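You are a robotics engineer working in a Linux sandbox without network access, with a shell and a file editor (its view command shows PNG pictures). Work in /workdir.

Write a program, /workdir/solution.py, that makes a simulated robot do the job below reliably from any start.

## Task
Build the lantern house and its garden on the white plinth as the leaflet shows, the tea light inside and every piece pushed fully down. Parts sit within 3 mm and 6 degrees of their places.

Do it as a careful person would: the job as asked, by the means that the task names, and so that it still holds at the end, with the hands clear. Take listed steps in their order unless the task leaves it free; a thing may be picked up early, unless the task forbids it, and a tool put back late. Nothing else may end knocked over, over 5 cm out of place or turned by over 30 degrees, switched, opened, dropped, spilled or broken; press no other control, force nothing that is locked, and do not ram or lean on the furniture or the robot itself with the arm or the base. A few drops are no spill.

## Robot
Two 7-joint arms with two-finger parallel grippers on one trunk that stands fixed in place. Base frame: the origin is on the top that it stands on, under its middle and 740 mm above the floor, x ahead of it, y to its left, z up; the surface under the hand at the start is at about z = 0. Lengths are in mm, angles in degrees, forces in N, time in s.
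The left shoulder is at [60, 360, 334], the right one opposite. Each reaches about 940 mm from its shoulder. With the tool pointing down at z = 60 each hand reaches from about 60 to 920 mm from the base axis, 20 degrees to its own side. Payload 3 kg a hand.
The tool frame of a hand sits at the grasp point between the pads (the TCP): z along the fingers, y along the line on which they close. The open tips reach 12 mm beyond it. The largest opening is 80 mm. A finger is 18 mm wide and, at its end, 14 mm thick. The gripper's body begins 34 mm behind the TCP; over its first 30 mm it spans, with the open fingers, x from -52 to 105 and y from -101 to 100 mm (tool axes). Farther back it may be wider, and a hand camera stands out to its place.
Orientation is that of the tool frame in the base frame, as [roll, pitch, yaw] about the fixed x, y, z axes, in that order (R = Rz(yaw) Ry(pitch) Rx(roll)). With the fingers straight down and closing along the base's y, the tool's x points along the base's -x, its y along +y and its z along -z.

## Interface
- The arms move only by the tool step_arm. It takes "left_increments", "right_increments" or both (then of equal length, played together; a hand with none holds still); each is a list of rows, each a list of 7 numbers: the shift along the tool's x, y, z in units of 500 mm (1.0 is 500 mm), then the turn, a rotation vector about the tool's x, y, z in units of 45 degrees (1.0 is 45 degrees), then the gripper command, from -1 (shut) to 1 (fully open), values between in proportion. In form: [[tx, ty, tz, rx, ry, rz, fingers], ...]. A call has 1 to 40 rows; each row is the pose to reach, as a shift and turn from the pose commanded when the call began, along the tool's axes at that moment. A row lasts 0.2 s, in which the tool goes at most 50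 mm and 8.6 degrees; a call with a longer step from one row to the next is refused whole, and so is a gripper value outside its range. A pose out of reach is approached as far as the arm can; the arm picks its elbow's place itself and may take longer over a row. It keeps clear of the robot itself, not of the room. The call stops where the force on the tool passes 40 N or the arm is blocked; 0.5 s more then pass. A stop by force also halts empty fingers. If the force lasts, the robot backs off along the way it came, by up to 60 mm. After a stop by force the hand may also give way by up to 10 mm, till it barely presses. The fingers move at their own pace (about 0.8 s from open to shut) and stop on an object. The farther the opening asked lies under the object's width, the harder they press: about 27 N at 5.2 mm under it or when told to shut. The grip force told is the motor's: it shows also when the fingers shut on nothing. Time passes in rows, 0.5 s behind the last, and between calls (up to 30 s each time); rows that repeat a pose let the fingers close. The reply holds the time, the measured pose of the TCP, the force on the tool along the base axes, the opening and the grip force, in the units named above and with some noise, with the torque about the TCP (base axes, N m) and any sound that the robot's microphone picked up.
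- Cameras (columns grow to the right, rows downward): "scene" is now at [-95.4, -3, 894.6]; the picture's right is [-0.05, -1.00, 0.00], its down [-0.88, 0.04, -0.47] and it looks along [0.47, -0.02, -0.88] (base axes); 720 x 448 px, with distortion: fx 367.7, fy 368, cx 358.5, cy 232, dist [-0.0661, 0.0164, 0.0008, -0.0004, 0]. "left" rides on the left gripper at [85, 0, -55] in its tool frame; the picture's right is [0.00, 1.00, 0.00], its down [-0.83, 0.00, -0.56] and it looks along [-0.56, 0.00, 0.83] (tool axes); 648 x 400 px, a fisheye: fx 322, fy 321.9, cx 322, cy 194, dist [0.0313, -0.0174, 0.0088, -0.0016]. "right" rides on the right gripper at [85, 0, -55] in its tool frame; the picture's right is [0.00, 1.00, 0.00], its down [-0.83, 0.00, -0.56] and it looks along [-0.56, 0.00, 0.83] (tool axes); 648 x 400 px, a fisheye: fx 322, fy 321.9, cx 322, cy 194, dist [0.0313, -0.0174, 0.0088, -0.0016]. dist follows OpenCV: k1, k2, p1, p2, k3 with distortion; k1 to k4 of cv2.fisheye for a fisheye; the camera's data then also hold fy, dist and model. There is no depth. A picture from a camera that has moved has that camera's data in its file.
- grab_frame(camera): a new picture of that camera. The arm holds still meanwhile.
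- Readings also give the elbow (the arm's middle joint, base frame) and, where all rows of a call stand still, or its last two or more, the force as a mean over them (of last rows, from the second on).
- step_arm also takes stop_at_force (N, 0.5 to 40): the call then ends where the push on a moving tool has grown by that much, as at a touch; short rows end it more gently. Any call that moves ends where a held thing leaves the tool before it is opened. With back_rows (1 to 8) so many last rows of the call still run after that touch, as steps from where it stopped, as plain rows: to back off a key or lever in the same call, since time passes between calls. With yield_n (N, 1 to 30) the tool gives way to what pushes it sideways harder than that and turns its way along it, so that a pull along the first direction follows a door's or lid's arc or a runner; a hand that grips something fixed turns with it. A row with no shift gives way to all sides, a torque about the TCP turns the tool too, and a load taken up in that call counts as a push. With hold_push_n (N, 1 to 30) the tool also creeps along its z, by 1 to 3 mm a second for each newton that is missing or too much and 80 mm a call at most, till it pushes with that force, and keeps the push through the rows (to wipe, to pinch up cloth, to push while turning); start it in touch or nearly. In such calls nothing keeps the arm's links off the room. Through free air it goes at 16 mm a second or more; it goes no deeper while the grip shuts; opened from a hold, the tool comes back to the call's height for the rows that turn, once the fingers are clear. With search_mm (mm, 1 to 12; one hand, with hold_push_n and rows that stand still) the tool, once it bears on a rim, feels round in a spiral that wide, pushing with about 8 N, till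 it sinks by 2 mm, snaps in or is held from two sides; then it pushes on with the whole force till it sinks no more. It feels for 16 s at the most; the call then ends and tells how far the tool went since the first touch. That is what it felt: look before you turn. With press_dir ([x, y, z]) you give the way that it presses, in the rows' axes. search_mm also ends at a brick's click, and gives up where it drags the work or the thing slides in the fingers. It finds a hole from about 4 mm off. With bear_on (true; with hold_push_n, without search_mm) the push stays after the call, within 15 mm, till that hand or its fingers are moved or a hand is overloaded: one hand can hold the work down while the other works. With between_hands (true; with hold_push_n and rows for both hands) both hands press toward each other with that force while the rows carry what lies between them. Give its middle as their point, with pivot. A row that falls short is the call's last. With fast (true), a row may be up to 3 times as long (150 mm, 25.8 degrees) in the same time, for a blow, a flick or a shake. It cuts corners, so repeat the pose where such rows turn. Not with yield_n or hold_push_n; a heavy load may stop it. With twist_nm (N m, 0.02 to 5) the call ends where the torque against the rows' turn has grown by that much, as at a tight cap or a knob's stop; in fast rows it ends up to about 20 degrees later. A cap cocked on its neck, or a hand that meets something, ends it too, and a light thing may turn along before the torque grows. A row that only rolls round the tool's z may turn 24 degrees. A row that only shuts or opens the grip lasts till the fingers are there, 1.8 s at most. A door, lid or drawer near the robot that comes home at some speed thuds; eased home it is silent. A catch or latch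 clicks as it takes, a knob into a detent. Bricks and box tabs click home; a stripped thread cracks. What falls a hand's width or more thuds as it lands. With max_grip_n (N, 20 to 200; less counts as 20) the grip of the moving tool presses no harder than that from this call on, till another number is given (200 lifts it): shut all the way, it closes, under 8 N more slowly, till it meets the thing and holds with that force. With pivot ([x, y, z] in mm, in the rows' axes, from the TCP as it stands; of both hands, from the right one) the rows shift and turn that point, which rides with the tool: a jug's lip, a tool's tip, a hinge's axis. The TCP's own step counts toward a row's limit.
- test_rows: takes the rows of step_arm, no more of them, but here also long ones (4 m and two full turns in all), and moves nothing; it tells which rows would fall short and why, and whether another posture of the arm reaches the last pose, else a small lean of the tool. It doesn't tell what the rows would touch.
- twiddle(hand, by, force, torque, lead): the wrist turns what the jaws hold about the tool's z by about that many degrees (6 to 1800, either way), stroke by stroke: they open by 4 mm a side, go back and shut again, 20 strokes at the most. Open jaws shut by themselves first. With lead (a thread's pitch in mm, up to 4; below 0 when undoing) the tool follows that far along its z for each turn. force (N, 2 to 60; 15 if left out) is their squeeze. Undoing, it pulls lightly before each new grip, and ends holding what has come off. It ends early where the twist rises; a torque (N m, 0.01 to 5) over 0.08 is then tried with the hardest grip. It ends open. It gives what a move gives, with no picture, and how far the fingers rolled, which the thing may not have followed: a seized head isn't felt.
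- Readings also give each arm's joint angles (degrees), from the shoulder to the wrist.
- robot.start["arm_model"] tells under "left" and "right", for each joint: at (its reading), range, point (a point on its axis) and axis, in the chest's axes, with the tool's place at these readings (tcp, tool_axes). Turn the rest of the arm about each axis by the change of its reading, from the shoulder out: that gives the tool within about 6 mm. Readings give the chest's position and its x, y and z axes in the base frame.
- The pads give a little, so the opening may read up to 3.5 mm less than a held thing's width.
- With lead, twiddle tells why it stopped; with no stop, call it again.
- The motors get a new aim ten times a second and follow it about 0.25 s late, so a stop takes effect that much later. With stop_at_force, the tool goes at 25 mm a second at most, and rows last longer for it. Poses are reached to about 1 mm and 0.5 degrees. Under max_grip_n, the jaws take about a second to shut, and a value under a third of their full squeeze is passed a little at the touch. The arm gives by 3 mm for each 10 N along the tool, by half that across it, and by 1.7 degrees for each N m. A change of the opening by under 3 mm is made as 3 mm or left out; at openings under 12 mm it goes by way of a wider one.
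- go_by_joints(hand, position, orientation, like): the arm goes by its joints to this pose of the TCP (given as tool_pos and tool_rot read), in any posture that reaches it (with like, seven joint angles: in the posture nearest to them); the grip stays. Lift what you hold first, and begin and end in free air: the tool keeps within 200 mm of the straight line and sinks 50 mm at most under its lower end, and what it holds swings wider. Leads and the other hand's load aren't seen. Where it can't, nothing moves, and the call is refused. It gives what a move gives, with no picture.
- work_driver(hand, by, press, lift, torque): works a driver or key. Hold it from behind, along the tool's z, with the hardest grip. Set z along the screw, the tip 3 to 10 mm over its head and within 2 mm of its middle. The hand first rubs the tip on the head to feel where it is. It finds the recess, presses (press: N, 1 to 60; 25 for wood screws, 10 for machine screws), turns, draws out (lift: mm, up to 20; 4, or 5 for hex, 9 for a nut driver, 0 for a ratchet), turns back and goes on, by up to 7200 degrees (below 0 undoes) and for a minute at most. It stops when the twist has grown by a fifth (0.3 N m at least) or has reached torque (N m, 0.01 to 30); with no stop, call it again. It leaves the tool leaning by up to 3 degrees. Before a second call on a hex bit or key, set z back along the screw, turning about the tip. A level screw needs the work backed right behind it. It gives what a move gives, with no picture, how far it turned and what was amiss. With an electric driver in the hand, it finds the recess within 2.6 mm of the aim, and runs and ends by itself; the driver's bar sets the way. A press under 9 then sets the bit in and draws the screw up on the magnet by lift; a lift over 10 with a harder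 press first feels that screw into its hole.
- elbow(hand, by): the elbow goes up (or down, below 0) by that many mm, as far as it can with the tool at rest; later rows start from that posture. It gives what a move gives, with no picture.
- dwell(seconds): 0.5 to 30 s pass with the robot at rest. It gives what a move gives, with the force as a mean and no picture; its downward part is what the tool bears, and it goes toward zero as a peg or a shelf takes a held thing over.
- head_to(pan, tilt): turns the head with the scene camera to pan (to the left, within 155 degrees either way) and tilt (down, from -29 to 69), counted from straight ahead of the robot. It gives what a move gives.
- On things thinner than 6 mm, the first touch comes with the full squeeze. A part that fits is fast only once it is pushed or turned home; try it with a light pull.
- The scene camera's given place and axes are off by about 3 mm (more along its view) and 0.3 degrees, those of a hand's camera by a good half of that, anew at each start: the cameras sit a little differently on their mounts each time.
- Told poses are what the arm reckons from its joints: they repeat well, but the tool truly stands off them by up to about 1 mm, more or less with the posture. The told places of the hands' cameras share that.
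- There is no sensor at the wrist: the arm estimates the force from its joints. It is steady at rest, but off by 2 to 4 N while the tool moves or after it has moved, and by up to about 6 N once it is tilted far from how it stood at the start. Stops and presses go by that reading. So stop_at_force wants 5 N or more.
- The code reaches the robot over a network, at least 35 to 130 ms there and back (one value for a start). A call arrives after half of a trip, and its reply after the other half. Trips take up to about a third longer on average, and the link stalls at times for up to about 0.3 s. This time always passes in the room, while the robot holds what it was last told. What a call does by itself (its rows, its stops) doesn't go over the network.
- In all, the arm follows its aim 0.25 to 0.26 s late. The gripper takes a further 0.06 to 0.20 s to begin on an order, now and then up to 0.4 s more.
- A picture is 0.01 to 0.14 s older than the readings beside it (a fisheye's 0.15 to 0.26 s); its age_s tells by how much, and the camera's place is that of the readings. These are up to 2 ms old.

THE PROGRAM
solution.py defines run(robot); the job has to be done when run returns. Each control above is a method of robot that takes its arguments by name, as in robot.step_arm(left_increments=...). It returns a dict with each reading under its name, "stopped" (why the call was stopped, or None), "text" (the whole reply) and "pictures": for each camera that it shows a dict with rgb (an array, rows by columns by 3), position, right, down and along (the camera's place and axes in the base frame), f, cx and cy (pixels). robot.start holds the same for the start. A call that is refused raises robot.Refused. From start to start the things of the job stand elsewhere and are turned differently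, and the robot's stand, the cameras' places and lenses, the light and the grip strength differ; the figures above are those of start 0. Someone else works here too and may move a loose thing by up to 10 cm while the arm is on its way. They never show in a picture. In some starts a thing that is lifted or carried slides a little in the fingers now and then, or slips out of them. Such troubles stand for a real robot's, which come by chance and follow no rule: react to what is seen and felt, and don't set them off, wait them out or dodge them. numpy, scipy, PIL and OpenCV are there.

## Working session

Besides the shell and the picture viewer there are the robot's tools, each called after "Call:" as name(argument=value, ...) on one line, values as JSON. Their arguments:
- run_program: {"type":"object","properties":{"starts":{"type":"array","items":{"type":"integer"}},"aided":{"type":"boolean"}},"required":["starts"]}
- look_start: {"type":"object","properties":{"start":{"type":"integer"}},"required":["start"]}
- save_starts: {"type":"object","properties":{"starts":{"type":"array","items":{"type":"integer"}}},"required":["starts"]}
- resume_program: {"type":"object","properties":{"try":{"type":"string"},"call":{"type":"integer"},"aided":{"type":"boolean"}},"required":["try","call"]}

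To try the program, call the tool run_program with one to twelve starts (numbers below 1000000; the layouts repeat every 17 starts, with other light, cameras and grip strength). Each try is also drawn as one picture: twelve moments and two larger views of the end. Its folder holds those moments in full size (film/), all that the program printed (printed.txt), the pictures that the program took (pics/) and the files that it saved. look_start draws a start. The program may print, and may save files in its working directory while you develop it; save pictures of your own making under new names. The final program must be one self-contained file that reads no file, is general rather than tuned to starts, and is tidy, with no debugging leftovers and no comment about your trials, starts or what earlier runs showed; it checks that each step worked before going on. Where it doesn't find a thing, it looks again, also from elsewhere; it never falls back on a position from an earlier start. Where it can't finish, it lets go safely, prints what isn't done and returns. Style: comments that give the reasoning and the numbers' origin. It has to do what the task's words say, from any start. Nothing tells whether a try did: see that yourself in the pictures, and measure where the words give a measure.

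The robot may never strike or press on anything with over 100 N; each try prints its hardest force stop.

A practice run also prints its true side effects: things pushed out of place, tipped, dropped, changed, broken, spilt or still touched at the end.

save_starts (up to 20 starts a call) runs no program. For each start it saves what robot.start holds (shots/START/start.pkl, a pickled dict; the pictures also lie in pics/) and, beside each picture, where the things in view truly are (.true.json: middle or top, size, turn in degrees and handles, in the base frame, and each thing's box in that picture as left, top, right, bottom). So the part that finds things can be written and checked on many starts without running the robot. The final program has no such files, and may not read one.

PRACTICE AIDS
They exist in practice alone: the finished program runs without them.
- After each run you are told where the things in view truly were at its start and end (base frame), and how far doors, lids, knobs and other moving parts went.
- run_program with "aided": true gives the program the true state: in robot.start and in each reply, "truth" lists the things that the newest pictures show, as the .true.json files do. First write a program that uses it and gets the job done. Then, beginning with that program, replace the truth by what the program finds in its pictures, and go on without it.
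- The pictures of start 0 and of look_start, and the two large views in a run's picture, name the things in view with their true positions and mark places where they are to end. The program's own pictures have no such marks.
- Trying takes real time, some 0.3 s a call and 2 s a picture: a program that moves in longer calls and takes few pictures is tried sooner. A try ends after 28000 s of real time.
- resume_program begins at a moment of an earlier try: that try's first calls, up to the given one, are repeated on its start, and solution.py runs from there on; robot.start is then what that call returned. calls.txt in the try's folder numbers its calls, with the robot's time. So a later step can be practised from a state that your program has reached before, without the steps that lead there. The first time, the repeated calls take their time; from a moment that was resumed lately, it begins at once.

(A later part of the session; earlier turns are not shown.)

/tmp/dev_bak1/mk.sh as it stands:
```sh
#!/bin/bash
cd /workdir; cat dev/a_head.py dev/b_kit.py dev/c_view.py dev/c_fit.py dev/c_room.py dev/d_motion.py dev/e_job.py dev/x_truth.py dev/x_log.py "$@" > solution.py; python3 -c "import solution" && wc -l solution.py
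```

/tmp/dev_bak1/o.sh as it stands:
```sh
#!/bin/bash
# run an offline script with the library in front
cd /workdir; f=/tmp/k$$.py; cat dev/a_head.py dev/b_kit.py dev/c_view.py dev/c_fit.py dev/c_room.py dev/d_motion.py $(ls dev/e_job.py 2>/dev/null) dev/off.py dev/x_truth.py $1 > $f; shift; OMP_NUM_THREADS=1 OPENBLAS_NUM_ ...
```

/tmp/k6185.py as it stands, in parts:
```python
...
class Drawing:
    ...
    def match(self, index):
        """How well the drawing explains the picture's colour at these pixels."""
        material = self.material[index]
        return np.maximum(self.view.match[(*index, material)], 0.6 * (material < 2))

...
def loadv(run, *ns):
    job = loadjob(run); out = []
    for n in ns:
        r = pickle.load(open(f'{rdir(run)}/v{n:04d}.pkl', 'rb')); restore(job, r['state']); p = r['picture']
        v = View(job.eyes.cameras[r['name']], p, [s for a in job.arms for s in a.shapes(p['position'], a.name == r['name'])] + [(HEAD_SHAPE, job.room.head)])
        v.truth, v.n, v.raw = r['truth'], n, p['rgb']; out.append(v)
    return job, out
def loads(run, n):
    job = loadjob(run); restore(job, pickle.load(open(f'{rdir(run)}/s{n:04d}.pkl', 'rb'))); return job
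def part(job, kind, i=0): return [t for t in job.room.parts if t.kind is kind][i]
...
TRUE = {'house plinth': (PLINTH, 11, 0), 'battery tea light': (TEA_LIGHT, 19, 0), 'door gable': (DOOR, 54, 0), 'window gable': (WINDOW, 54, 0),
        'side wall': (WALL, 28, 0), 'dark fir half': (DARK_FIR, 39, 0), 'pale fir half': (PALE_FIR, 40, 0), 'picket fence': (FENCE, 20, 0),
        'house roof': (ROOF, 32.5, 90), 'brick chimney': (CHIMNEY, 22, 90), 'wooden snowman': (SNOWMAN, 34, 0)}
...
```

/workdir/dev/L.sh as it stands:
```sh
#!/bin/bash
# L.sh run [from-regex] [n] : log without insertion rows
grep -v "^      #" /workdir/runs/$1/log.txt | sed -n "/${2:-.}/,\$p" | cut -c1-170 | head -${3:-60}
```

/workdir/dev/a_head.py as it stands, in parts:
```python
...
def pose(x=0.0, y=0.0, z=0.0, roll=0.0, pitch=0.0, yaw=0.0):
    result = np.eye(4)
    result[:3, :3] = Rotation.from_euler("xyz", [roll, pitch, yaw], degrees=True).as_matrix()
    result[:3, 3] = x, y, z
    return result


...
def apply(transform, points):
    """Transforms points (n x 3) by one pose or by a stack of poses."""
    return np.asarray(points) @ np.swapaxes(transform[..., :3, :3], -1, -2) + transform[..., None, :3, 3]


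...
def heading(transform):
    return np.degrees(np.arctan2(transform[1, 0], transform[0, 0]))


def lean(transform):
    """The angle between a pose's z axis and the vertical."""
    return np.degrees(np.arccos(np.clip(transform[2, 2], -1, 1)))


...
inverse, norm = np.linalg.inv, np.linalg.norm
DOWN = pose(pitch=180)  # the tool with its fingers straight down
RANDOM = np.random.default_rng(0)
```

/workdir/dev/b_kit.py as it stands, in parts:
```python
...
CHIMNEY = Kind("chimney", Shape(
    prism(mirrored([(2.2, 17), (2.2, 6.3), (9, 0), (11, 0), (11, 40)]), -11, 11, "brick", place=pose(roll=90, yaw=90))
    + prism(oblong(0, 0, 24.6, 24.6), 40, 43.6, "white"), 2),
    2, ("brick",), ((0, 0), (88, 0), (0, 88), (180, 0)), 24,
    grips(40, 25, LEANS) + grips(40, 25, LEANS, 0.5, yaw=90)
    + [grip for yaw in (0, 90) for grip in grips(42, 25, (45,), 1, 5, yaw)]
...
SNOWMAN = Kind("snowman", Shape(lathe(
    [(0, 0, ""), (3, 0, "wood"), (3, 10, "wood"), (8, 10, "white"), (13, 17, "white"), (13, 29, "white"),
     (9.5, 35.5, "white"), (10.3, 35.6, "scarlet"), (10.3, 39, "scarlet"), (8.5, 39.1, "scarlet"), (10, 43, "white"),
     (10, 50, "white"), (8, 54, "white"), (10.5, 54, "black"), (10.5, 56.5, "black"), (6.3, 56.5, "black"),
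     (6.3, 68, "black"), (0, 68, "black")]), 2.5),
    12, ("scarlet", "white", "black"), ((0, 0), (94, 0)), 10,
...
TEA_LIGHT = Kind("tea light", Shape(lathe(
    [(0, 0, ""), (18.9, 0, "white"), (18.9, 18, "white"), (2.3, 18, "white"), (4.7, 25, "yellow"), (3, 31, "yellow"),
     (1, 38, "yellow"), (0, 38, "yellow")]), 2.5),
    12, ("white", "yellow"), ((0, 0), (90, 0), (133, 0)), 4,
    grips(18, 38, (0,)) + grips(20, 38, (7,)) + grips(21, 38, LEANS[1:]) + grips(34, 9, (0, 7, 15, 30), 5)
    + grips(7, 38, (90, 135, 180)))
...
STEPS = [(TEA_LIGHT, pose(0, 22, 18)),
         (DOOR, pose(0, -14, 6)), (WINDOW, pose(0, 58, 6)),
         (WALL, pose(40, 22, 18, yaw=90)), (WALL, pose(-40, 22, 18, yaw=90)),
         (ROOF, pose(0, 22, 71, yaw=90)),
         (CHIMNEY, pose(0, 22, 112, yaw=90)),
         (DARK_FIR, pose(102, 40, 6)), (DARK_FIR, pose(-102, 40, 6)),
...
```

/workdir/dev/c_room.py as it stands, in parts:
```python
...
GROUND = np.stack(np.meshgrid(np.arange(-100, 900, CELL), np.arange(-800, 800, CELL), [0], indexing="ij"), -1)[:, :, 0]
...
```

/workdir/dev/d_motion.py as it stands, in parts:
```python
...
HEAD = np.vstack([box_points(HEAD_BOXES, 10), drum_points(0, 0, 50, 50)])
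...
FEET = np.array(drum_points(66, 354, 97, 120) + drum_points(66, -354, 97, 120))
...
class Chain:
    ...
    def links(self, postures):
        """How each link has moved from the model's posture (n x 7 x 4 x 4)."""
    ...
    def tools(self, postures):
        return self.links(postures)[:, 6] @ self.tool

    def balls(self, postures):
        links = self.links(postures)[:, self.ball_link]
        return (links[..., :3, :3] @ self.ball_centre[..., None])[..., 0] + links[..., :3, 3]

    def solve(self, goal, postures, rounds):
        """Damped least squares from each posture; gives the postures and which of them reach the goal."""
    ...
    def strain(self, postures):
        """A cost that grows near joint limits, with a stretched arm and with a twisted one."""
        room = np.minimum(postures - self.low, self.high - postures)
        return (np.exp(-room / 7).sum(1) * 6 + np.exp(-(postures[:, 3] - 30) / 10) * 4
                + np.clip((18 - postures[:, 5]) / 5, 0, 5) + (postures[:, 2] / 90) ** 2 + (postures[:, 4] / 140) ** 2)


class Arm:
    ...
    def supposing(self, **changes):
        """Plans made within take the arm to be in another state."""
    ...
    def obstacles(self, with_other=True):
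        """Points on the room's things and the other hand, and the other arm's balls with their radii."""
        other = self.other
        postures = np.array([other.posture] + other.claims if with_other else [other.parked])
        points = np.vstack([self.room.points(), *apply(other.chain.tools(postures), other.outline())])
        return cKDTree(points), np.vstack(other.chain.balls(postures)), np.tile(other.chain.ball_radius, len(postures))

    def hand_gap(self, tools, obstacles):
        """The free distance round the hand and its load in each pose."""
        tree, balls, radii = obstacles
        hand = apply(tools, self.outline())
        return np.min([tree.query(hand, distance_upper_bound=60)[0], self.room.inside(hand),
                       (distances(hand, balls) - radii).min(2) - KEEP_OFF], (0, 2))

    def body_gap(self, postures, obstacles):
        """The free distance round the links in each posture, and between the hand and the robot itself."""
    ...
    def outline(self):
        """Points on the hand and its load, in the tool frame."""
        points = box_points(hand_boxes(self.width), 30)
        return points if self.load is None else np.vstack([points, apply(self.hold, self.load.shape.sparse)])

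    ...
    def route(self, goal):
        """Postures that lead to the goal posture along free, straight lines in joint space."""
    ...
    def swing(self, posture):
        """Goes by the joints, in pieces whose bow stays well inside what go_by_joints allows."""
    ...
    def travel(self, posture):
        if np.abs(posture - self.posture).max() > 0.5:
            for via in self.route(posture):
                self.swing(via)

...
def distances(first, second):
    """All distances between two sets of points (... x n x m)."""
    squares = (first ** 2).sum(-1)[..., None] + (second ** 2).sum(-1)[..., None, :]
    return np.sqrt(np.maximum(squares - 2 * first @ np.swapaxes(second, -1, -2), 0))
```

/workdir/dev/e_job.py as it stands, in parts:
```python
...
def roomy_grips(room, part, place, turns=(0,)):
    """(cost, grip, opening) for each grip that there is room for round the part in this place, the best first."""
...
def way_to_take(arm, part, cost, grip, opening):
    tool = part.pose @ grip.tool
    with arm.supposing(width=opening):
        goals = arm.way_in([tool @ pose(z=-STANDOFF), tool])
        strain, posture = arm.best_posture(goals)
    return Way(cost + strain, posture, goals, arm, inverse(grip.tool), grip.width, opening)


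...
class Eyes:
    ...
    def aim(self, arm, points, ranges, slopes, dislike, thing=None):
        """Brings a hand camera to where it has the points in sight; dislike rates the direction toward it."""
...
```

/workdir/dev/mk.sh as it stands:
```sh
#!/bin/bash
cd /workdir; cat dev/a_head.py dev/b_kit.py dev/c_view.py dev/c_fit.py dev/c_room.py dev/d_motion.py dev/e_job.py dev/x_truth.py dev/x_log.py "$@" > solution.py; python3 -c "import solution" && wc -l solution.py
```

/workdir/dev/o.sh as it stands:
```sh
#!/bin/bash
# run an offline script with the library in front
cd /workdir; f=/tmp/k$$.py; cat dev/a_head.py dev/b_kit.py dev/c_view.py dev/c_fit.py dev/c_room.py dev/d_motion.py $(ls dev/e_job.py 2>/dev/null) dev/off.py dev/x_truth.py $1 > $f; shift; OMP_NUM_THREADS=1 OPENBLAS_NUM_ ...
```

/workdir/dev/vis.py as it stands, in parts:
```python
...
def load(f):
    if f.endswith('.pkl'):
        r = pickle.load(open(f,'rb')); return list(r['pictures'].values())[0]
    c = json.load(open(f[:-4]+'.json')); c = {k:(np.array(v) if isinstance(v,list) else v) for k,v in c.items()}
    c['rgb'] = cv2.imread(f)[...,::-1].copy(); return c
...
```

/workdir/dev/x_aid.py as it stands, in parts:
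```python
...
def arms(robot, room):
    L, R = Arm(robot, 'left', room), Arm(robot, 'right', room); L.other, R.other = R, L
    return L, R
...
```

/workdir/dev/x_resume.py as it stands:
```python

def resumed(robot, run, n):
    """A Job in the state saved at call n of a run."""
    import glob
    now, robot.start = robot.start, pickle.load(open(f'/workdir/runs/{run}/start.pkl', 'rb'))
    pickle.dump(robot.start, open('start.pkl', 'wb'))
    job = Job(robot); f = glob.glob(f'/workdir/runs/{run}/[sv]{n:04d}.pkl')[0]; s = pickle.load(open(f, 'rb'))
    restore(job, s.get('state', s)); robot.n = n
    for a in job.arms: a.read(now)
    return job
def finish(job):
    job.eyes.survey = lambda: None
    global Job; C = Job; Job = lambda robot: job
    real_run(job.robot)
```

```bash
cd /workdir; sed -n 168,184p runs/032_start66/log.txt | cut -c1-150; sed -n 224,227p runs/032_start66/log.txt | cut -c1-170; grep -A22 "#379" runs/032_start67/log.txt | grep "go_by\|REFUSED\|aim" | cut -c1-150; sed -n 370,380p runs/032_start67/calls.txt | tr '\n' ';'; sed -n 291,296p runs/032_start61/calls.txt | tr '\n' ';'; echo; cat dev/x_truth.py | cut -c1-240
cat > /tmp/t.py <<'E'
job=loads('032_start61',294); a=job.arms[1]; print(a.posture,a.tool[:3,3],a.tool[:3,2])
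job,_=loadv('032_start61',288); a=job.arms[1]; print(a.posture,a.tool[:3,3],a.tool[:3,2])
T=GROUND[job.room.table]; print('table',T.min(0),T.max(0))
job=loads('032_start67',396); a=job.arms[0]; ch=a.chain; print(a.posture,a.tool[:3,3],a.tool[:3,2],job.arms[1].posture, 'range',ch.low,ch.high)
O=a.obstacles(); print(a.body_gap(a.posture[None],O),a.hand_gap(a.tool[None],O))
B=ch.balls(a.posture)[0]; L=ch.links(a.posture)[0]; print(np.array([(L[i]@np.r_[ch.point[i],1])[:3] for i in (3,4,6)]).round())
print(' feet',(cKDTree(FEET).query(B)[0]-ch.ball_radius)[7:].round()); print(' head',(cKDTree(HEAD).query(B)[0]-ch.ball_radius)[7:].round())
D=distances(B[10:],B[:10])-ch.ball_radius[10:,None]-ch.ball_radius[:10]; print(' own',D.min(1).round(),D.argmin(1))
H=apply(a.tool,a.outline()); print(' hand feet',cKDTree(FEET).query(H)[0].min(),'head',cKDTree(HEAD).query(H)[0].min(), 'own',(distances(H,B[:10])-ch.ball_radius[:10]).min(0).round())
E
dev/o.sh /tmp/t.py
```

```text
    #429 test_rows ['every row is in reach']
  hold dark fir half [433, 434] [s0.65 c0.89 g0.77 e0.87] [ 0.5  0.1 -0.  -0.3 -0.4 -0.5] w 3.6 TRUE d [ 0.2  0.7 -0.3] tilt 0 dyaw -0.1
      #435 {} [ -7.5  -0.6 -25.8  -0.3   0.1  -0.2] f [0.9 0.4 0.7] t 819.5
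      #436 {} [ -3.8   0.6 -14.5   0.3  -0.3  -0.3] f [1.5 0.3 0.2] t 820.7
    #437 step_arm ['stopped in row 4 (left hand): the force on the tool changed by as much as was asked; the commanded pose now li']
      #437 {'stop_a': 6} [ 0.2  0.  -0.3 -0.  -0.   0.1] f [ 0.7 -0.1  2.2] t 822.4
      #438 {} [ 1.4 -0.3  1.4 -0.  -0.   0.1] f [ 6.4  1.4 12.6] t 824.0
    #439 step_arm ['stopped in row 2 (left hand): the force on the tool passed its limit at 40 N (the readings are from after the ']
      #439 {} [ 1.3 -0.7  1.8  0.  -0.   0.2] f [1.1 0.1 2.4] t 825.0
  confirm dark fir half [443, 444] True [s0.82 c0.83 g0.73 e0.88] [ 0.2  0.  -0.1 -0.  -0.  -0.7] 0.2 TRUE d [ 0.3 -0.3 -0. ] tilt 0 dyaw -0.2
== #446 pale fir half t=833.8 cpu=189
  locate garden parts board [453] False [s0.72 c0.98 g0.96 e0.51] [ 330.1 -209.8    9.9] yaw 0 lean 0 TRUE d [ 0.1  0.2 -0.1] tilt 0 dyaw 0.3 [5.3 5.3
  locate pale fir half [453] True [s0.92 c0.86 g0.69 e0.59] [-0.   0.4  0.1  0.  -0.   0.3] 0.4 TRUE d [ 0.2  0.6 -0. ] tilt 0 dyaw 0.4
  plan 3.1 ('left', 32, 52, 0, 2) 1.3s
  locate pale fir half [453, 460] True [s0.92 c0.88 g0.76 e0.75] [-0.1 -0.   0.1 -0.  -0.   0.1] 0.1 TRUE d [-0.9  0.3 -0.1] tilt 0 dyaw 0.1
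  #463 take w 30.4 [s0.92 c0.93 g0.86 e0.86]
    #469 test_rows ['every row is in reach']
  #592 take w 3.0 [s0.43 c0.67 g0.20 e0.66]
    #598 test_rows ['every row is in reach']
  hold picket fence [601, 602] [s0.34 c0.29 g0.11 e0.89] [-0.2  0.6  0.2  0.   0.3  0.1] w 3.0 TRUE d [-0.4  0.9 -0.6] tilt 0 dyaw -0.5
Trying again, as the picket fence is not to be made out in the fingers.
    #379 go_by_joints ["stopped (left hand): the arm was blocked (arm near the robot's body); the commanded pose is now the measured o"]
  aim left False 27.3s
370 690.3 s go_by_joints;371 691.5 s step_arm;372 691.6 s test_rows;373 697.4 s go_by_joints;374 698.9 s go_by_joints;375 702.1 s go_by_joints;376 703.7 s go_by_joints;377 705.2 s go_by_joints;378 706.4 s go_by_joints;379 730.5 s dwell;380 730.6 s grab_frame;291 538.5 s step_arm;292 540.1 s step_arm;293 541.0 s step_arm;294 545.0 s go_by_joints;295 546.4 s step_arm;296 549.8 s go_by_joints;

TRUE = {'house plinth': (PLINTH, 11, 0), 'battery tea light': (TEA_LIGHT, 19, 0), 'door gable': (DOOR, 54, 0), 'window gable': (WINDOW, 54, 0),
        'side wall': (WALL, 28, 0), 'dark fir half': (DARK_FIR, 39, 0), 'pale fir half': (PALE_FIR, 40, 0), 'picket fence': (FENCE, 20, 0),
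        'house roof': (ROOF, 32.5, 90), 'brick chimney': (CHIMNEY, 22, 90), 'wooden snowman': (SNOWMAN, 34, 0)}
def true_poses(truth):
    out = []
    for t in truth:
        if t['name'] == 'parts board': k, h, y = BOARDS[0 if t['centre'][1] > 0 else 1][0], 10, 90
        elif 'leaflet' in t['name']:
            out.append((LEAFLET, pose(*t['centre'][:2], 0, yaw=t['yaw'] + 90) @ pose(-96), 0, np.array(t['centre']))); continue
        elif t['name'] in TRUE: k, h, y = TRUE[t['name']]
        else: continue
        out.append((k, pose(*t['centre'], yaw=t['yaw'] + y) @ pose(z=-h), t['tilt'], np.array(t['centre'])))
    return out
def mid_of(t):
    h = [h for k, h, _ in TRUE.values() if k is t.kind]
    return spot(t.pose, [0, 0, h[0]]) if h else t.centre
[ -50.9    5.9   10.2  125.6   -9.1   47.6 -174.1] [ 467.4 -728.7  243.4] [-0.05 -0.09 -0.99]
[ -36.8   28.    20.5  122.6  -18.2   50.6 -178.9] [ 538.2 -509.    69.6] [-0.31  0.01 -0.95]
table [-100 -716    0] [704 504   0]
[ 56.7 -62.2  16.  134.6  77.5  84.9  86.9] [-102.2   37.3  677.5] [-0.75 -0.52 -0.41] [ -9.6 -40.7  -7.6 145.5  -4.9  75.1   0.8] range [-164.  -99. -164.    6. -164.  -33. -209.] [164.  99. 164. 174. 164. 179. 119.]
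[-1.28] [1.22]
[[-92. 550. 551.]
 [ 16. 220. 735.]
 [-27.  89. 718.]]
 feet [190. 234. 290. 387. 403. 479. 491. 562. 620. 623. 561. 583. 595. 608.]
 head [304. 361. 419. 404. 446. 384. 304. 242. 184. 107. 107.   8.  45.  80.]
 own [-18. -18.  71. 121. 219. 305. 340. 291. 334. 342. 353.] [9 9 9 9 9 9 8 7 4 4 4]
 hand feet 545.956429493847 head 1.2234773411231903 own [572. 530. 477. 410. 300. 325. 357. 318. 329. 354.]
```

```bash
cd /workdir; grep head_to runs/032_start67/calls.txt; ls runs/032_start67/film | tr '\n' ' '; cat > /tmp/t.py <<'E'
for n in (356,363,381,392):
    job,_=loadv('032_start67',n); a=job.arms[0]; print(n,round(heading(job.room.head)),a.posture,a.tool[:3,3], a.hand_gap(a.tool[None],a.obstacles()), a.body_gap(a.posture[None],a.obstacles()))
s=pickle.load(open('/workdir/runs/032_start67/s0396.pkl','rb')); print(heading(s['head']), s['reply']['head pan, tilt'])
E
dev/o.sh /tmp/t.py
```

```text
5 7.4 s head_to
00_0s.png 01_34s.png 02_84s.png 03_116s.png 04_158s.png 05_220s.png 06_301s.png 07_396s.png 08_502s.png 09_558s.png 10_644s.png 11_766s.png 356 0 [  -2.     0.3    0.   148.2   -0.3   37.2 -181.8] [481.9 375.  150.9] [138.02] [178.18]
363 0 [ -9.9 -40.8  -7.2 145.6  -5.   75.    0.6] [380.  469.9 399.9] [42.18] [41.81]
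381 0 [ 56.7 -62.2  16.  134.6  77.5  85.   86.9] [-102.1   37.3  677.5] [1.25] [-1.35]
392 0 [ 56.7 -62.2  16.  134.6  77.5  85.   86.9] [-102.2   37.3  677.5] [1.22] [-1.35]
0.0 [0.0, 63.1]
```

```bash
cd /workdir; cat > /tmp/t.py <<'E'
job,_=loadv('032_start67',381); L,R=job.arms; t=R.load
L.posture=L.parked; L.tool=L.chain.tools(L.parked)[0]
goal=job.room.plinth.pose@STEPS[8][1]@inverse(R.hold)
def trav(q):
    t0=time.time(); print('goal',q,L.chain.tools(q)[0][:3,3], L.chain.strain(q[None]))
    w=L.route(q); P=np.vstack([np.linspace(a,b,60) for a,b in zip([L.posture]+w,w)]); O=L.obstacles(); T=L.chain.tools(P)
    print('  vias',len(w),'zmax',T[:,2,3].max().round(),'xmin',T[:,0,3].min().round(),'gaps',L.hand_gap(T,O).min().round(),L.body_gap(P,O).min().round(),f'{time.time()-t0:.0f}s')
L.travel=trav
for i in range(5):
  with R.supposing(claims=list(R.chain.solve(goal,R.posture[None],12)[0])):
    print(job.eyes.aim(L,t.points,(250,290,340,400),(28,20,38),lambda toward:-3*min(abs(toward@R.tool[:3,1]),.7),t))
  L.missed=[]
E
dev/o.sh /tmp/t.py
```

```text
goal [  -2.14   78.14   89.12   95.36  -48.75  108.86 -122.54] [ 322.77 -102.8   205.6 ] [1.41]
  vias 2 zmax 400.0 xmin 323.0 gaps 42.0 26.0 0s
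True
goal [  -2.14   78.14   89.12   95.36  -48.75  108.86 -122.54] [ 322.77 -102.8   205.6 ] [1.41]
  vias 2 zmax 400.0 xmin 323.0 gaps 45.0 25.0 0s
True
goal [  -2.14   78.14   89.12   95.36  -48.75  108.86 -122.54] [ 322.77 -102.8   205.6 ] [1.41]
  vias 2 zmax 400.0 xmin 323.0 gaps 64.0 28.0 0s
True
goal [  -2.14   78.14   89.12   95.36  -48.75  108.86 -122.54] [ 322.77 -102.8   205.6 ] [1.41]
  vias 2 zmax 407.0 xmin 323.0 gaps 55.0 24.0 0s
True
goal [  -2.14   78.14   89.12   95.36  -48.75  108.86 -122.54] [ 322.77 -102.8   205.6 ] [1.41]
  vias 2 zmax 400.0 xmin 323.0 gaps 36.0 28.0 0s
True
```

View /workdir/runs/032_start67/film/11_766s.png

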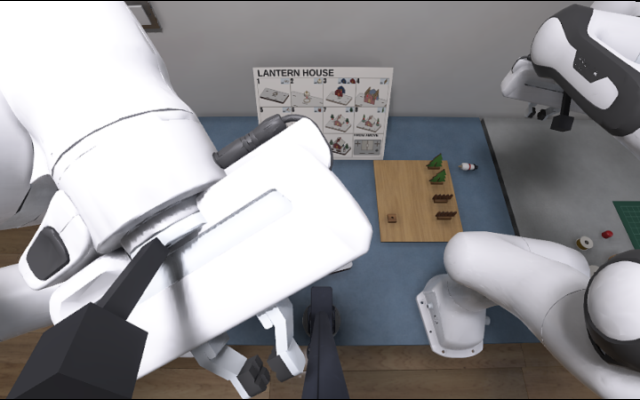

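```bash
cd /workdir; cat > /tmp/x.py <<'E'

def experiment(robot):
    s=robot.start
    print('POST', s['left_joint angles'], s['left_tool_pos'], s['time'], file=sys.__stdout__)
    job=resumed(robot,'032_start67',348); L,R=job.arms
    R.load=None
    q0=L.posture.copy(); out=[f'POST {q0} {L.tool[:3,3]}']
    L.travel(L.parked)
    for d in (3,6,12,24,48):
        for q in (L.parked+[d,0,0,0,0,0,0],L.parked):
            t=L.reply['time']; p=L.tool[:3,3]; L.swing(q)
        out.append(f"j1 {d}: {norm(p-L.tool[:3,3]):.0f}mm {L.reply['time']-t:.1f}s")
    for d in (24,96):
        for q in (L.parked+[0,0,0,0,0,0,d],L.parked):
            t=L.reply['time']; L.swing(q)
        out.append(f"j7 {d}: {L.reply['time']-t:.1f}s")
    open('out.txt','w').write('\n'.join(out))
E
dev/mk.sh dev/x_resume.py /tmp/x.py; python3 - <<'E'
import re,glob,numpy as np
T,F=[],[]
for f in glob.glob('/workdir/runs/0[23][0-9]_*/log.txt'):
    if f.split('/')[3][:3]<'024': continue
    for l in open(f):
        m=re.match(r'  locate (tea light|chimney|snowman|roof|[a-z ]+) \[(\d+), (\d+)\] True \[s([\d.]+) c([\d.]+) g([-\d.]+) e([\d.]+)\].*lean.*TRUE d \[(.*?)\]',l)
        if m:
            d=np.linalg.norm([float(x) for x in m[8].split()]); r=(round(float(m[6])+float(m[7]),2),m[1][:5],m[4],m[6],m[7],round(d))
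            (T if d<4 else F).append(r)
print(len(T),sorted(T)[:8]); print(len(F),sorted(F)[::-1][:14])
E
```

```text
2326 solution.py
250 [(0.7, 'tea l', '0.93', '-0.20', '0.90', 1), (0.75, 'tea l', '0.93', '-0.10', '0.85', 0), (0.81, 'tea l', '0.93', '0.12', '0.69', 1), (0.82, 'tea l', '0.92', '0.11', '0.71', 1), (0.82, 'tea l', '0.93', '0.15', '0.67', 1), (0.85, 'tea l', '0.92', '0.16', '0.69', 1), (0.9, 'tea l', '0.90', '0.14', '0.76', 3), (0.92, 'tea l', '0.92', '0.16', '0.76', 1)]
14 [(1.21, 'chimn', '0.50', '0.31', '0.90', 896), (1.12, 'chimn', '0.45', '0.20', '0.92', 895), (1.0, 'chimn', '0.52', '0.25', '0.75', 896), (0.96, 'chimn', '0.52', '0.16', '0.80', 896), (0.96, 'chimn', '0.51', '0.17', '0.79', 896), (0.95, 'chimn', '0.39', '0.13', '0.82', 896), (0.95, 'chimn', '0.30', '0.15', '0.80', 899), (0.92, 'roof', '0.97', '0.31', '0.61', 51), (0.92, 'chimn', '0.53', '0.30', '0.62', 893), (0.84, 'chimn', '0.30', '0.19', '0.65', 903), (0.77, 'chimn', '0.50', '0.17', '0.60', 894), (0.71, 'chimn', '0.54', '0.09', '0.62', 921), (0.69, 'chimn', '0.55', '0.11', '0.58', 917), (0.6, 'snowm', '0.37', '0.00', '0.60', 43)]
```

Call:
resume_program(try="032_start67", call=375)

```text
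start 67: the program ran to its end; ended at 724 s after 16 calls; force stops 0; side effects: lh fir1 is still touched; picture: runs/033_start67/film.png
truly, at the start (base frame, mm): house plinth middle [263.0, 27.0, 11.0], turned 15.0 degrees; battery tea light middle [215.0, 238.0, 23.0], turned 129.0 degrees; door gable middle [440.0, 245.0, 62.0], turned -90.0 degrees; window gable middle [505.0, 245.0, 62.0], turned -90.0 degrees; side wall middle [310.0, 245.0, 36.0], turned -90.0 degrees; dark fir half middle [375.0, 375.0, 47.0], turned -90.0 degrees; pale fir half middle [440.0, -385.0, 48.0], turned -90.0 degrees; picket fence middle [310.0, -385.0, 28.0], turned -90.0 degrees; side wall middle [375.0, 245.0, 36.0], turned -90.0 degrees; dark fir half middle [440.0, 375.0, 47.0], turned -90.0 degrees; pale fir half middle [500.0, -385.0, 48.0], turned -90.0 degrees; picket fence middle [370.0, -385.0, 28.0], turned -90.0 degrees; house roof middle [449.0, -241.0, 41.0], turned -104.0 degrees; brick chimney middle [334.0, -464.0, 12.0], turned -93.0 degrees; wooden snowman middle [500.0, -505.0, 13.0], turned 180.0 degrees; house leaflet middle [630.0, -5.0, 133.0], turned -90.0 degrees
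truly, at the end (base frame, mm): house plinth middle [263.0, 27.0, 11.0], turned 15.0 degrees; door gable middle [267.0, 14.0, 60.0], turned -165.0 degrees; window gable middle [248.0, 83.0, 60.0], turned -165.0 degrees; dark fir half middle [351.0, 92.0, 45.0], turned 15.0 degrees; pale fir half middle [440.0, -385.0, 48.0], turned -90.0 degrees; picket fence middle [310.0, -385.0, 28.0], turned -90.0 degrees; side wall middle [218.0, 38.0, 46.0], turned -75.0 degrees; dark fir half middle [156.0, 40.0, 87.0], turned 15.0 degrees; pale fir half middle [500.0, -385.0, 48.0], turned -90.0 degrees; picket fence middle [370.0, -385.0, 28.0], turned -90.0 degrees; house roof middle [257.0, 48.0, 103.0], turned -165.0 degrees; wooden snowman middle [500.0, -505.0, 13.0], turned 180.0 degrees; parts board middle [380.0, 300.0, 10.0], turned -90.0 degrees; parts board middle [380.0, -310.0, 10.0], turned -90.0 degrees
POST [0.1, -66.5, -31.8, 117.5, 121.2, 129.2, 79.4] [-57.6, 444.2, 915.3] 697.8
```

```bash
cd /workdir; cat runs/033_start67/out.txt; echo; cat > /tmp/t.py <<'E'
job,_=loadv('032_start67',381); L,R=job.arms; t=R.load; stuck=L.posture.copy()
L.posture=L.parked; L.tool=L.chain.tools(L.parked)[0]
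O=L.obstacles(); a=np.array([0.1,-66.5,-31.8,117.5,121.2,129.2,79.4])
P=a+np.linspace(.5,1.6,12)[:,None]*(stuck-a); T=L.chain.tools(P)
print(L.hand_gap(T,O).round(),L.body_gap(P,O).round(),T[-1,:3,3],P[-1])
G=L.chain.tools(np.array([-2.14,78.14,89.12,95.36,-48.75,108.86,-122.54]))[0]
Q,ok=L.chain.solve(G,RANDOM.uniform(L.chain.low,L.chain.high,(400,7)),60); Q=Q[ok]; Q=Q[(L.body_gap(Q,O)>25)&(Q[:,0]>40)]
print(len(Q))
for q in Q[:6]:
    try: w=L.route(q)
    except Trouble: print('none'); continue
    P=np.vstack([np.linspace(a,b,90) for a,b in zip([L.posture]+w,w)]); T=L.chain.tools(P)
    print(q.round(),'vias',len(w),'zmax',T[:,2,3].max().round(),'xmin',T[:,0,3].min().round(),'gaps',L.hand_gap(T,O).min().round(),L.body_gap(P,O).min().round())
E
dev/o.sh /tmp/t.py
```

```text
POST [  0.1 -66.5 -31.8 117.5 121.2 129.2  79.4] [-57.6 444.2 915.3]
j1 3: 18mm 0.9s
j1 6: 35mm 0.9s
j1 12: 72mm 1.1s
j1 24: 142mm 1.5s
j1 48: 275mm 2.1s
j7 24: 1.4s
j7 96: 3.1s
[371. 320.  29.   4.   2.   1.   1.   3.   1.   2.  30. 328.] [283. 286. 268. 229.  38.  -1. -18. -21. -15.   1.  31. 200.] [-303.03  125.88  448.87] [ 90.66 -59.62  44.68 144.86  51.28  58.48  91.4 ]
0
```

```bash
cd /workdir; cat > solution.py <<'E'
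def run(robot):
    s=robot.start
    print('POST', s['left_joint angles'], s['left_tool_pos'], s['time'], s['text'][:200].split('left_')[0])
E
ls runs/032_start67 | grep -v "pkl"; head -c 600 runs/032_start67/printed.txt
```

```text
calls.txt
film
film.png
log.txt
pics
printed.txt
solution.py
the left arm finds no free way.
the left arm finds no free way.
the left arm finds no free way.
the left arm finds no free way.
the left arm finds no free way.
the left arm finds no free way.
Stopped, as the left arm finds no free way. Not done: pale fir half, pale fir half, picket fence, picket fence, snowman.
```

Call:
resume_program(try="032_start67", call=377)

```text
start 67: the program ran to its end; ended at 701 s after 0 calls; force stops 0; side effects: lh fir1 is still touched; picture: runs/034_start67/film.png
truly, at the start (base frame, mm): house plinth middle [263.0, 27.0, 11.0], turned 15.0 degrees; battery tea light middle [215.0, 238.0, 23.0], turned 129.0 degrees; door gable middle [440.0, 245.0, 62.0], turned -90.0 degrees; window gable middle [505.0, 245.0, 62.0], turned -90.0 degrees; side wall middle [310.0, 245.0, 36.0], turned -90.0 degrees; dark fir half middle [375.0, 375.0, 47.0], turned -90.0 degrees; pale fir half middle [440.0, -385.0, 48.0], turned -90.0 degrees; picket fence middle [310.0, -385.0, 28.0], turned -90.0 degrees; side wall middle [375.0, 245.0, 36.0], turned -90.0 degrees; dark fir half middle [440.0, 375.0, 47.0], turned -90.0 degrees; pale fir half middle [500.0, -385.0, 48.0], turned -90.0 degrees; picket fence middle [370.0, -385.0, 28.0], turned -90.0 degrees; house roof middle [449.0, -241.0, 41.0], turned -104.0 degrees; brick chimney middle [334.0, -464.0, 12.0], turned -93.0 degrees; wooden snowman middle [500.0, -505.0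, 13.0], turned 180.0 degrees; house leaflet middle [630.0, -5.0, 133.0], turned -90.0 degrees
truly, at the end (base frame, mm): house plinth middle [263.0, 27.0, 11.0], turned 15.0 degrees; door gable middle [267.0, 14.0, 60.0], turned -165.0 degrees; dark fir half middle [351.0, 92.0, 45.0], turned 15.0 degrees; pale fir half middle [440.0, -385.0, 48.0], turned -90.0 degrees; picket fence middle [310.0, -385.0, 28.0], turned -90.0 degrees; side wall middle [218.0, 38.0, 46.0], turned -75.0 degrees; dark fir half middle [156.0, 40.0, 87.0], turned 15.0 degrees; pale fir half middle [500.0, -385.0, 48.0], turned -90.0 degrees; picket fence middle [370.0, -385.0, 28.0], turned -90.0 degrees; house roof middle [257.0, 48.0, 103.0], turned -165.0 degrees; wooden snowman middle [500.0, -505.0, 13.0], turned 180.0 degrees; parts board middle [380.0, 300.0, 10.0], turned -90.0 degrees; parts board middle [380.0, -310.0, 10.0], turned -90.0 degrees
POST [51.6, -56.9, 11.7, 135.3, 74.1, 90.8, 87.0] [-32.9, 21.2, 653.2] 700.8 time: 700.8
```

```bash
cd /workdir; cat > /tmp/t.py <<'E'
job,_=loadv('032_start67',381); L,R=job.arms
print(L.chain.tools(np.array([95.1,-94,6,119.6,40,49.3,89.6]))[0][:3,3])
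job,_=loadv('032_start63',52); room=job.room; t=part(job,TEA_LIGHT); t.pose=pose(132,231,0)
for a in job.arms: a.posture=a.parked; a.tool=a.chain.tools(a.parked)[0]
for pan in (0,90,-90):
  room.head=pose(yaw=pan); G=roomy_grips(room,t,t.pose); print(pan,len(G))
  for arm in job.arms:
    W=sorted([(round(way_to_take(arm,t,*c).cost,1),round(lean(c[1].tool@DOWN)),c[1].width) for c in G])[:3]
    ch=arm.chain; best=[]
    for c in G[::3]:
        tool=t.pose@c[1].tool; Q,ok=ch.solve(tool,RANDOM.uniform(ch.low,ch.high,(100,7)),40)
        if ok.any(): best.append((round(arm.body_gap(Q[ok],arm.obstacles()).max()),round(lean(tool@DOWN)),round(np.degrees(np.arctan2(-tool[1,2],-tool[0,2])))))
    print('  ',arm.name,W,sorted(best)[-3:])
E
dev/o.sh /tmp/t.py | sed 's/np.float64//g'
```

```text
[-58.74 443.75 915.04]
0 0
   left [] []
   right [] []
90 0
   left [] []
   right [] []
-90 0
   left [] []
   right [] []
```

```bash
cd /workdir; dev/L.sh 032_start63 . 12 | cut -c1-140 | tail -8; cat > /tmp/t.py <<'E'
job,_=loadv('032_start63',52); room=job.room; t=part(job,TEA_LIGHT)
for p in room.parts[-4:]: print(p.name, None if p.pose is None else p.centre)
part(job,SNOWMAN).pose=part(job,CHIMNEY).pose=None
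t.pose=pose(132,231,0)
for a in job.arms: a.posture=a.parked; a.tool=a.chain.tools(a.parked)[0]
for pan in (0,90,-90):
  room.head=pose(yaw=pan); G=roomy_grips(room,t,t.pose); print(pan,len(G))
  for arm in job.arms:
    W=sorted([(round(way_to_take(arm,t,*c).cost,1),round(lean(c[1].tool@DOWN)),c[1].width) for c in G])[:3]
    ch=arm.chain; best=[]
    for c in G[::3]:
        tool=t.pose@c[1].tool; Q,ok=ch.solve(tool,RANDOM.uniform(ch.low,ch.high,(100,7)),40)
        if ok.any(): best.append((round(arm.body_gap(Q[ok],arm.obstacles()).max()),round(lean(tool@DOWN)),round(np.degrees(np.arctan2(-tool[1,2],-tool[0,2])))))
    print('  ',arm.name,W,sorted(best)[-3:])
E
dev/o.sh /tmp/t.py | sed 's/np.float64//g'
```

```text
  calib [array([-1.1, -0.4, -3.9,  0.6, -1.5,  0. ]), array([-0.6,  0.3, -2.5,  0.1,  0.1, -0.6]), array([ 0.8,  0.1, -1.1, -0.9, -1.1, -0.1
  locate* roof [7] True [s0.86 c0.84 g0.70 e0.82] [ 439.5 -360.5   44.4] yaw 0 lean 2 TRUE d [-0.5 -0.4  3.3] tilt 0 dyaw 0.2 [6.  4.6 4.6] 
  locate* snowman [7] True [s0.42 c0.83 g0.72 e0.58] [124.8 231.8  33.9] yaw 78 lean 158 TRUE d [-191.2  583.8   -8.1] tilt 0 [4.3 3.6 3.4] 
  locate* chimney [7] True [s0.56 c0.85 g0.74 e0.90] [ 526.9 -386.    29.3] yaw 94 lean 9 TRUE d [-2.   0.9 -0.5] tilt 0 dyaw -87.8 [5.8 5.8
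  locate* tea light [7] False [s0.83 c0.99 g0.78 e0.36] [  7.  294.4  17. ] yaw 122 lean 150 TRUE d [-125.    63.4   -2. ] tilt 0 [4.5 4.5 4
  locate* tea light [31] False [s0.88 c1.00 g0.87 e0.29] [ -10.5 -304.6   14.4] yaw -95 lean 136 TRUE d [-142.5 -535.6   -4.6] tilt 0 [4.6 4
  locate* tea light [34, 37] True [s0.67 c0.81 g0.58 e0.90] [132.1 230.5  19. ] yaw 23 lean 1 TRUE d [ 0.1 -0.5  0. ] tilt 0 [5.6 4.2 4.1] 2
  locate* tea light [40, 43] True [s0.81 c0.84 g0.58 e0.88] [131.5 231.4  18.1] yaw -10 lean 1 TRUE d [-0.5  0.4 -0.9] tilt 0 [5.7 5.6 3.4] 
roof [ 439.54 -360.45   44.36]
snowman [124.82 231.78  33.92]
chimney [ 526.95 -386.04   29.31]
tea light [131.19 231.63  17.69]
0 21
   left [((14.1), 15, 38), ((14.2), 15, 38), ((14.7), 15, 38)] [(15, 15, -55), (16, 15, -60), (23, 30, -50)]
   right [((6.7), 15, 38), ((7.0), 15, 38), ((7.1), 15, 38)] [(15, 15, -55), (16, 15, -60), (23, 30, -50)]
90 21
   left [((14.1), 15, 38), ((14.1), 15, 38), ((14.7), 15, 38)] [(15, 15, -55), (16, 15, -60), (23, 30, -50)]
   right [((6.4), 15, 38), ((6.5), 15, 38), ((7.1), 15, 38)] [(15, 15, -55), (16, 15, -60), (23, 30, -50)]
-90 21
   left [((14.2), 15, 38), ((14.5), 15, 38), ((14.7), 15, 38)] [(15, 15, -55), (16, 15, -60), (23, 30, -50)]
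   right [((6.5), 15, 38), ((6.5), 15, 38), ((7.4), 15, 38)] [(15, 15, -55), (16, 15, -60), (23, 30, -50)]
```

```bash
cd /workdir; grep -h -B1 "held thing left" runs/02[0-4]_*/log.txt runs/03[012]_*/log.txt | grep "^    #.*held thing" | awk '{print $2}' | sort | uniq -c; grep -c "slipped out" runs/02[0-4]_*/log.txt runs/03[012]_*/log.txt | grep -v ":0"; ls -d runs/02[0-4]_* runs/03[012]_* | wc -l; python3 - <<'E'
import re,glob,numpy as np
T,F=[],[]
for f in glob.glob('/workdir/runs/0[23][0-9]_*/log.txt'):
    if f.split('/')[3][:3] not in ('024','031','032'): continue
    for l in open(f):
        m=re.match(r'  locate\* (tea light|chimney|snowman|roof) \[(\d)\] True \[s([\d.]+) c([\d.]+) g([-\d.]+) e([\d.]+)\].*lean.*TRUE d \[(.*?)\]',l)
        if m:
            d=np.linalg.norm([float(x) for x in m[7].split()]); (T if d<15 else F).append((float(m[6]),m[1][:4]))
print(len(T),[t for t in sorted(T) if t[0]<.76]); print(F)
E
grep -n "class Verdict" -A22 dev/c_fit.py; grep -n "table" dev/c_view.py dev/c_fit.py
```

```text
      4 go_by_joints
      2 step_arm
runs/024_start26/log.txt:1
runs/031_start44/log.txt:1
39
95 [(0.62, 'snow'), (0.68, 'tea '), (0.71, 'chim'), (0.73, 'chim'), (0.74, 'chim')]
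[(0.78, 'chim'), (0.62, 'snow'), (0.64, 'chim'), (0.58, 'snow')]
170:class Verdict:
171-    """How well a thing's pose agrees with some pictures."""
172-    seen: float    # the share of it that is in sight, in the best picture
173-    colour: float  # the share of that which has the right colour
174-    gain: float    # by how much that beats the backdrop's share
175-    edges: float   # the share of its edges that the pictures show within a pixel
176-
177-    @property
178-    def merit(self):
179-        return self.colour + self.gain + 4 * self.edges
180-
181-    @property
182-    def good(self):
183-        return self.seen > 0.25 and self.colour > 0.4 and self.edges > 0.55
184-
185-
186-def judge(thing, backdrops):
187-    patches = Patches([(thing.shape, np.eye(4))], 800)
188-    shares, colour, edge = [], np.zeros(3), np.zeros(2)
189-    for backdrop in backdrops:
190-        drawing = backdrop.with_things([thing])
191-        weight, own, _ = patches.seen(thing.pose, drawing)
192-        rival = patches.seen(thing.pose, backdrop)[2]
dev/c_view.py:14:    """The channel gains under which the table's, the wood's and the neutral tint are all most frequent."""
dev/c_view.py:19:    for material in ("table", "wood", "white"):
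dev/c_view.py:93:        self.material = room.on_table(ground).astype(np.uint8) * MATERIALS.index("table")
```

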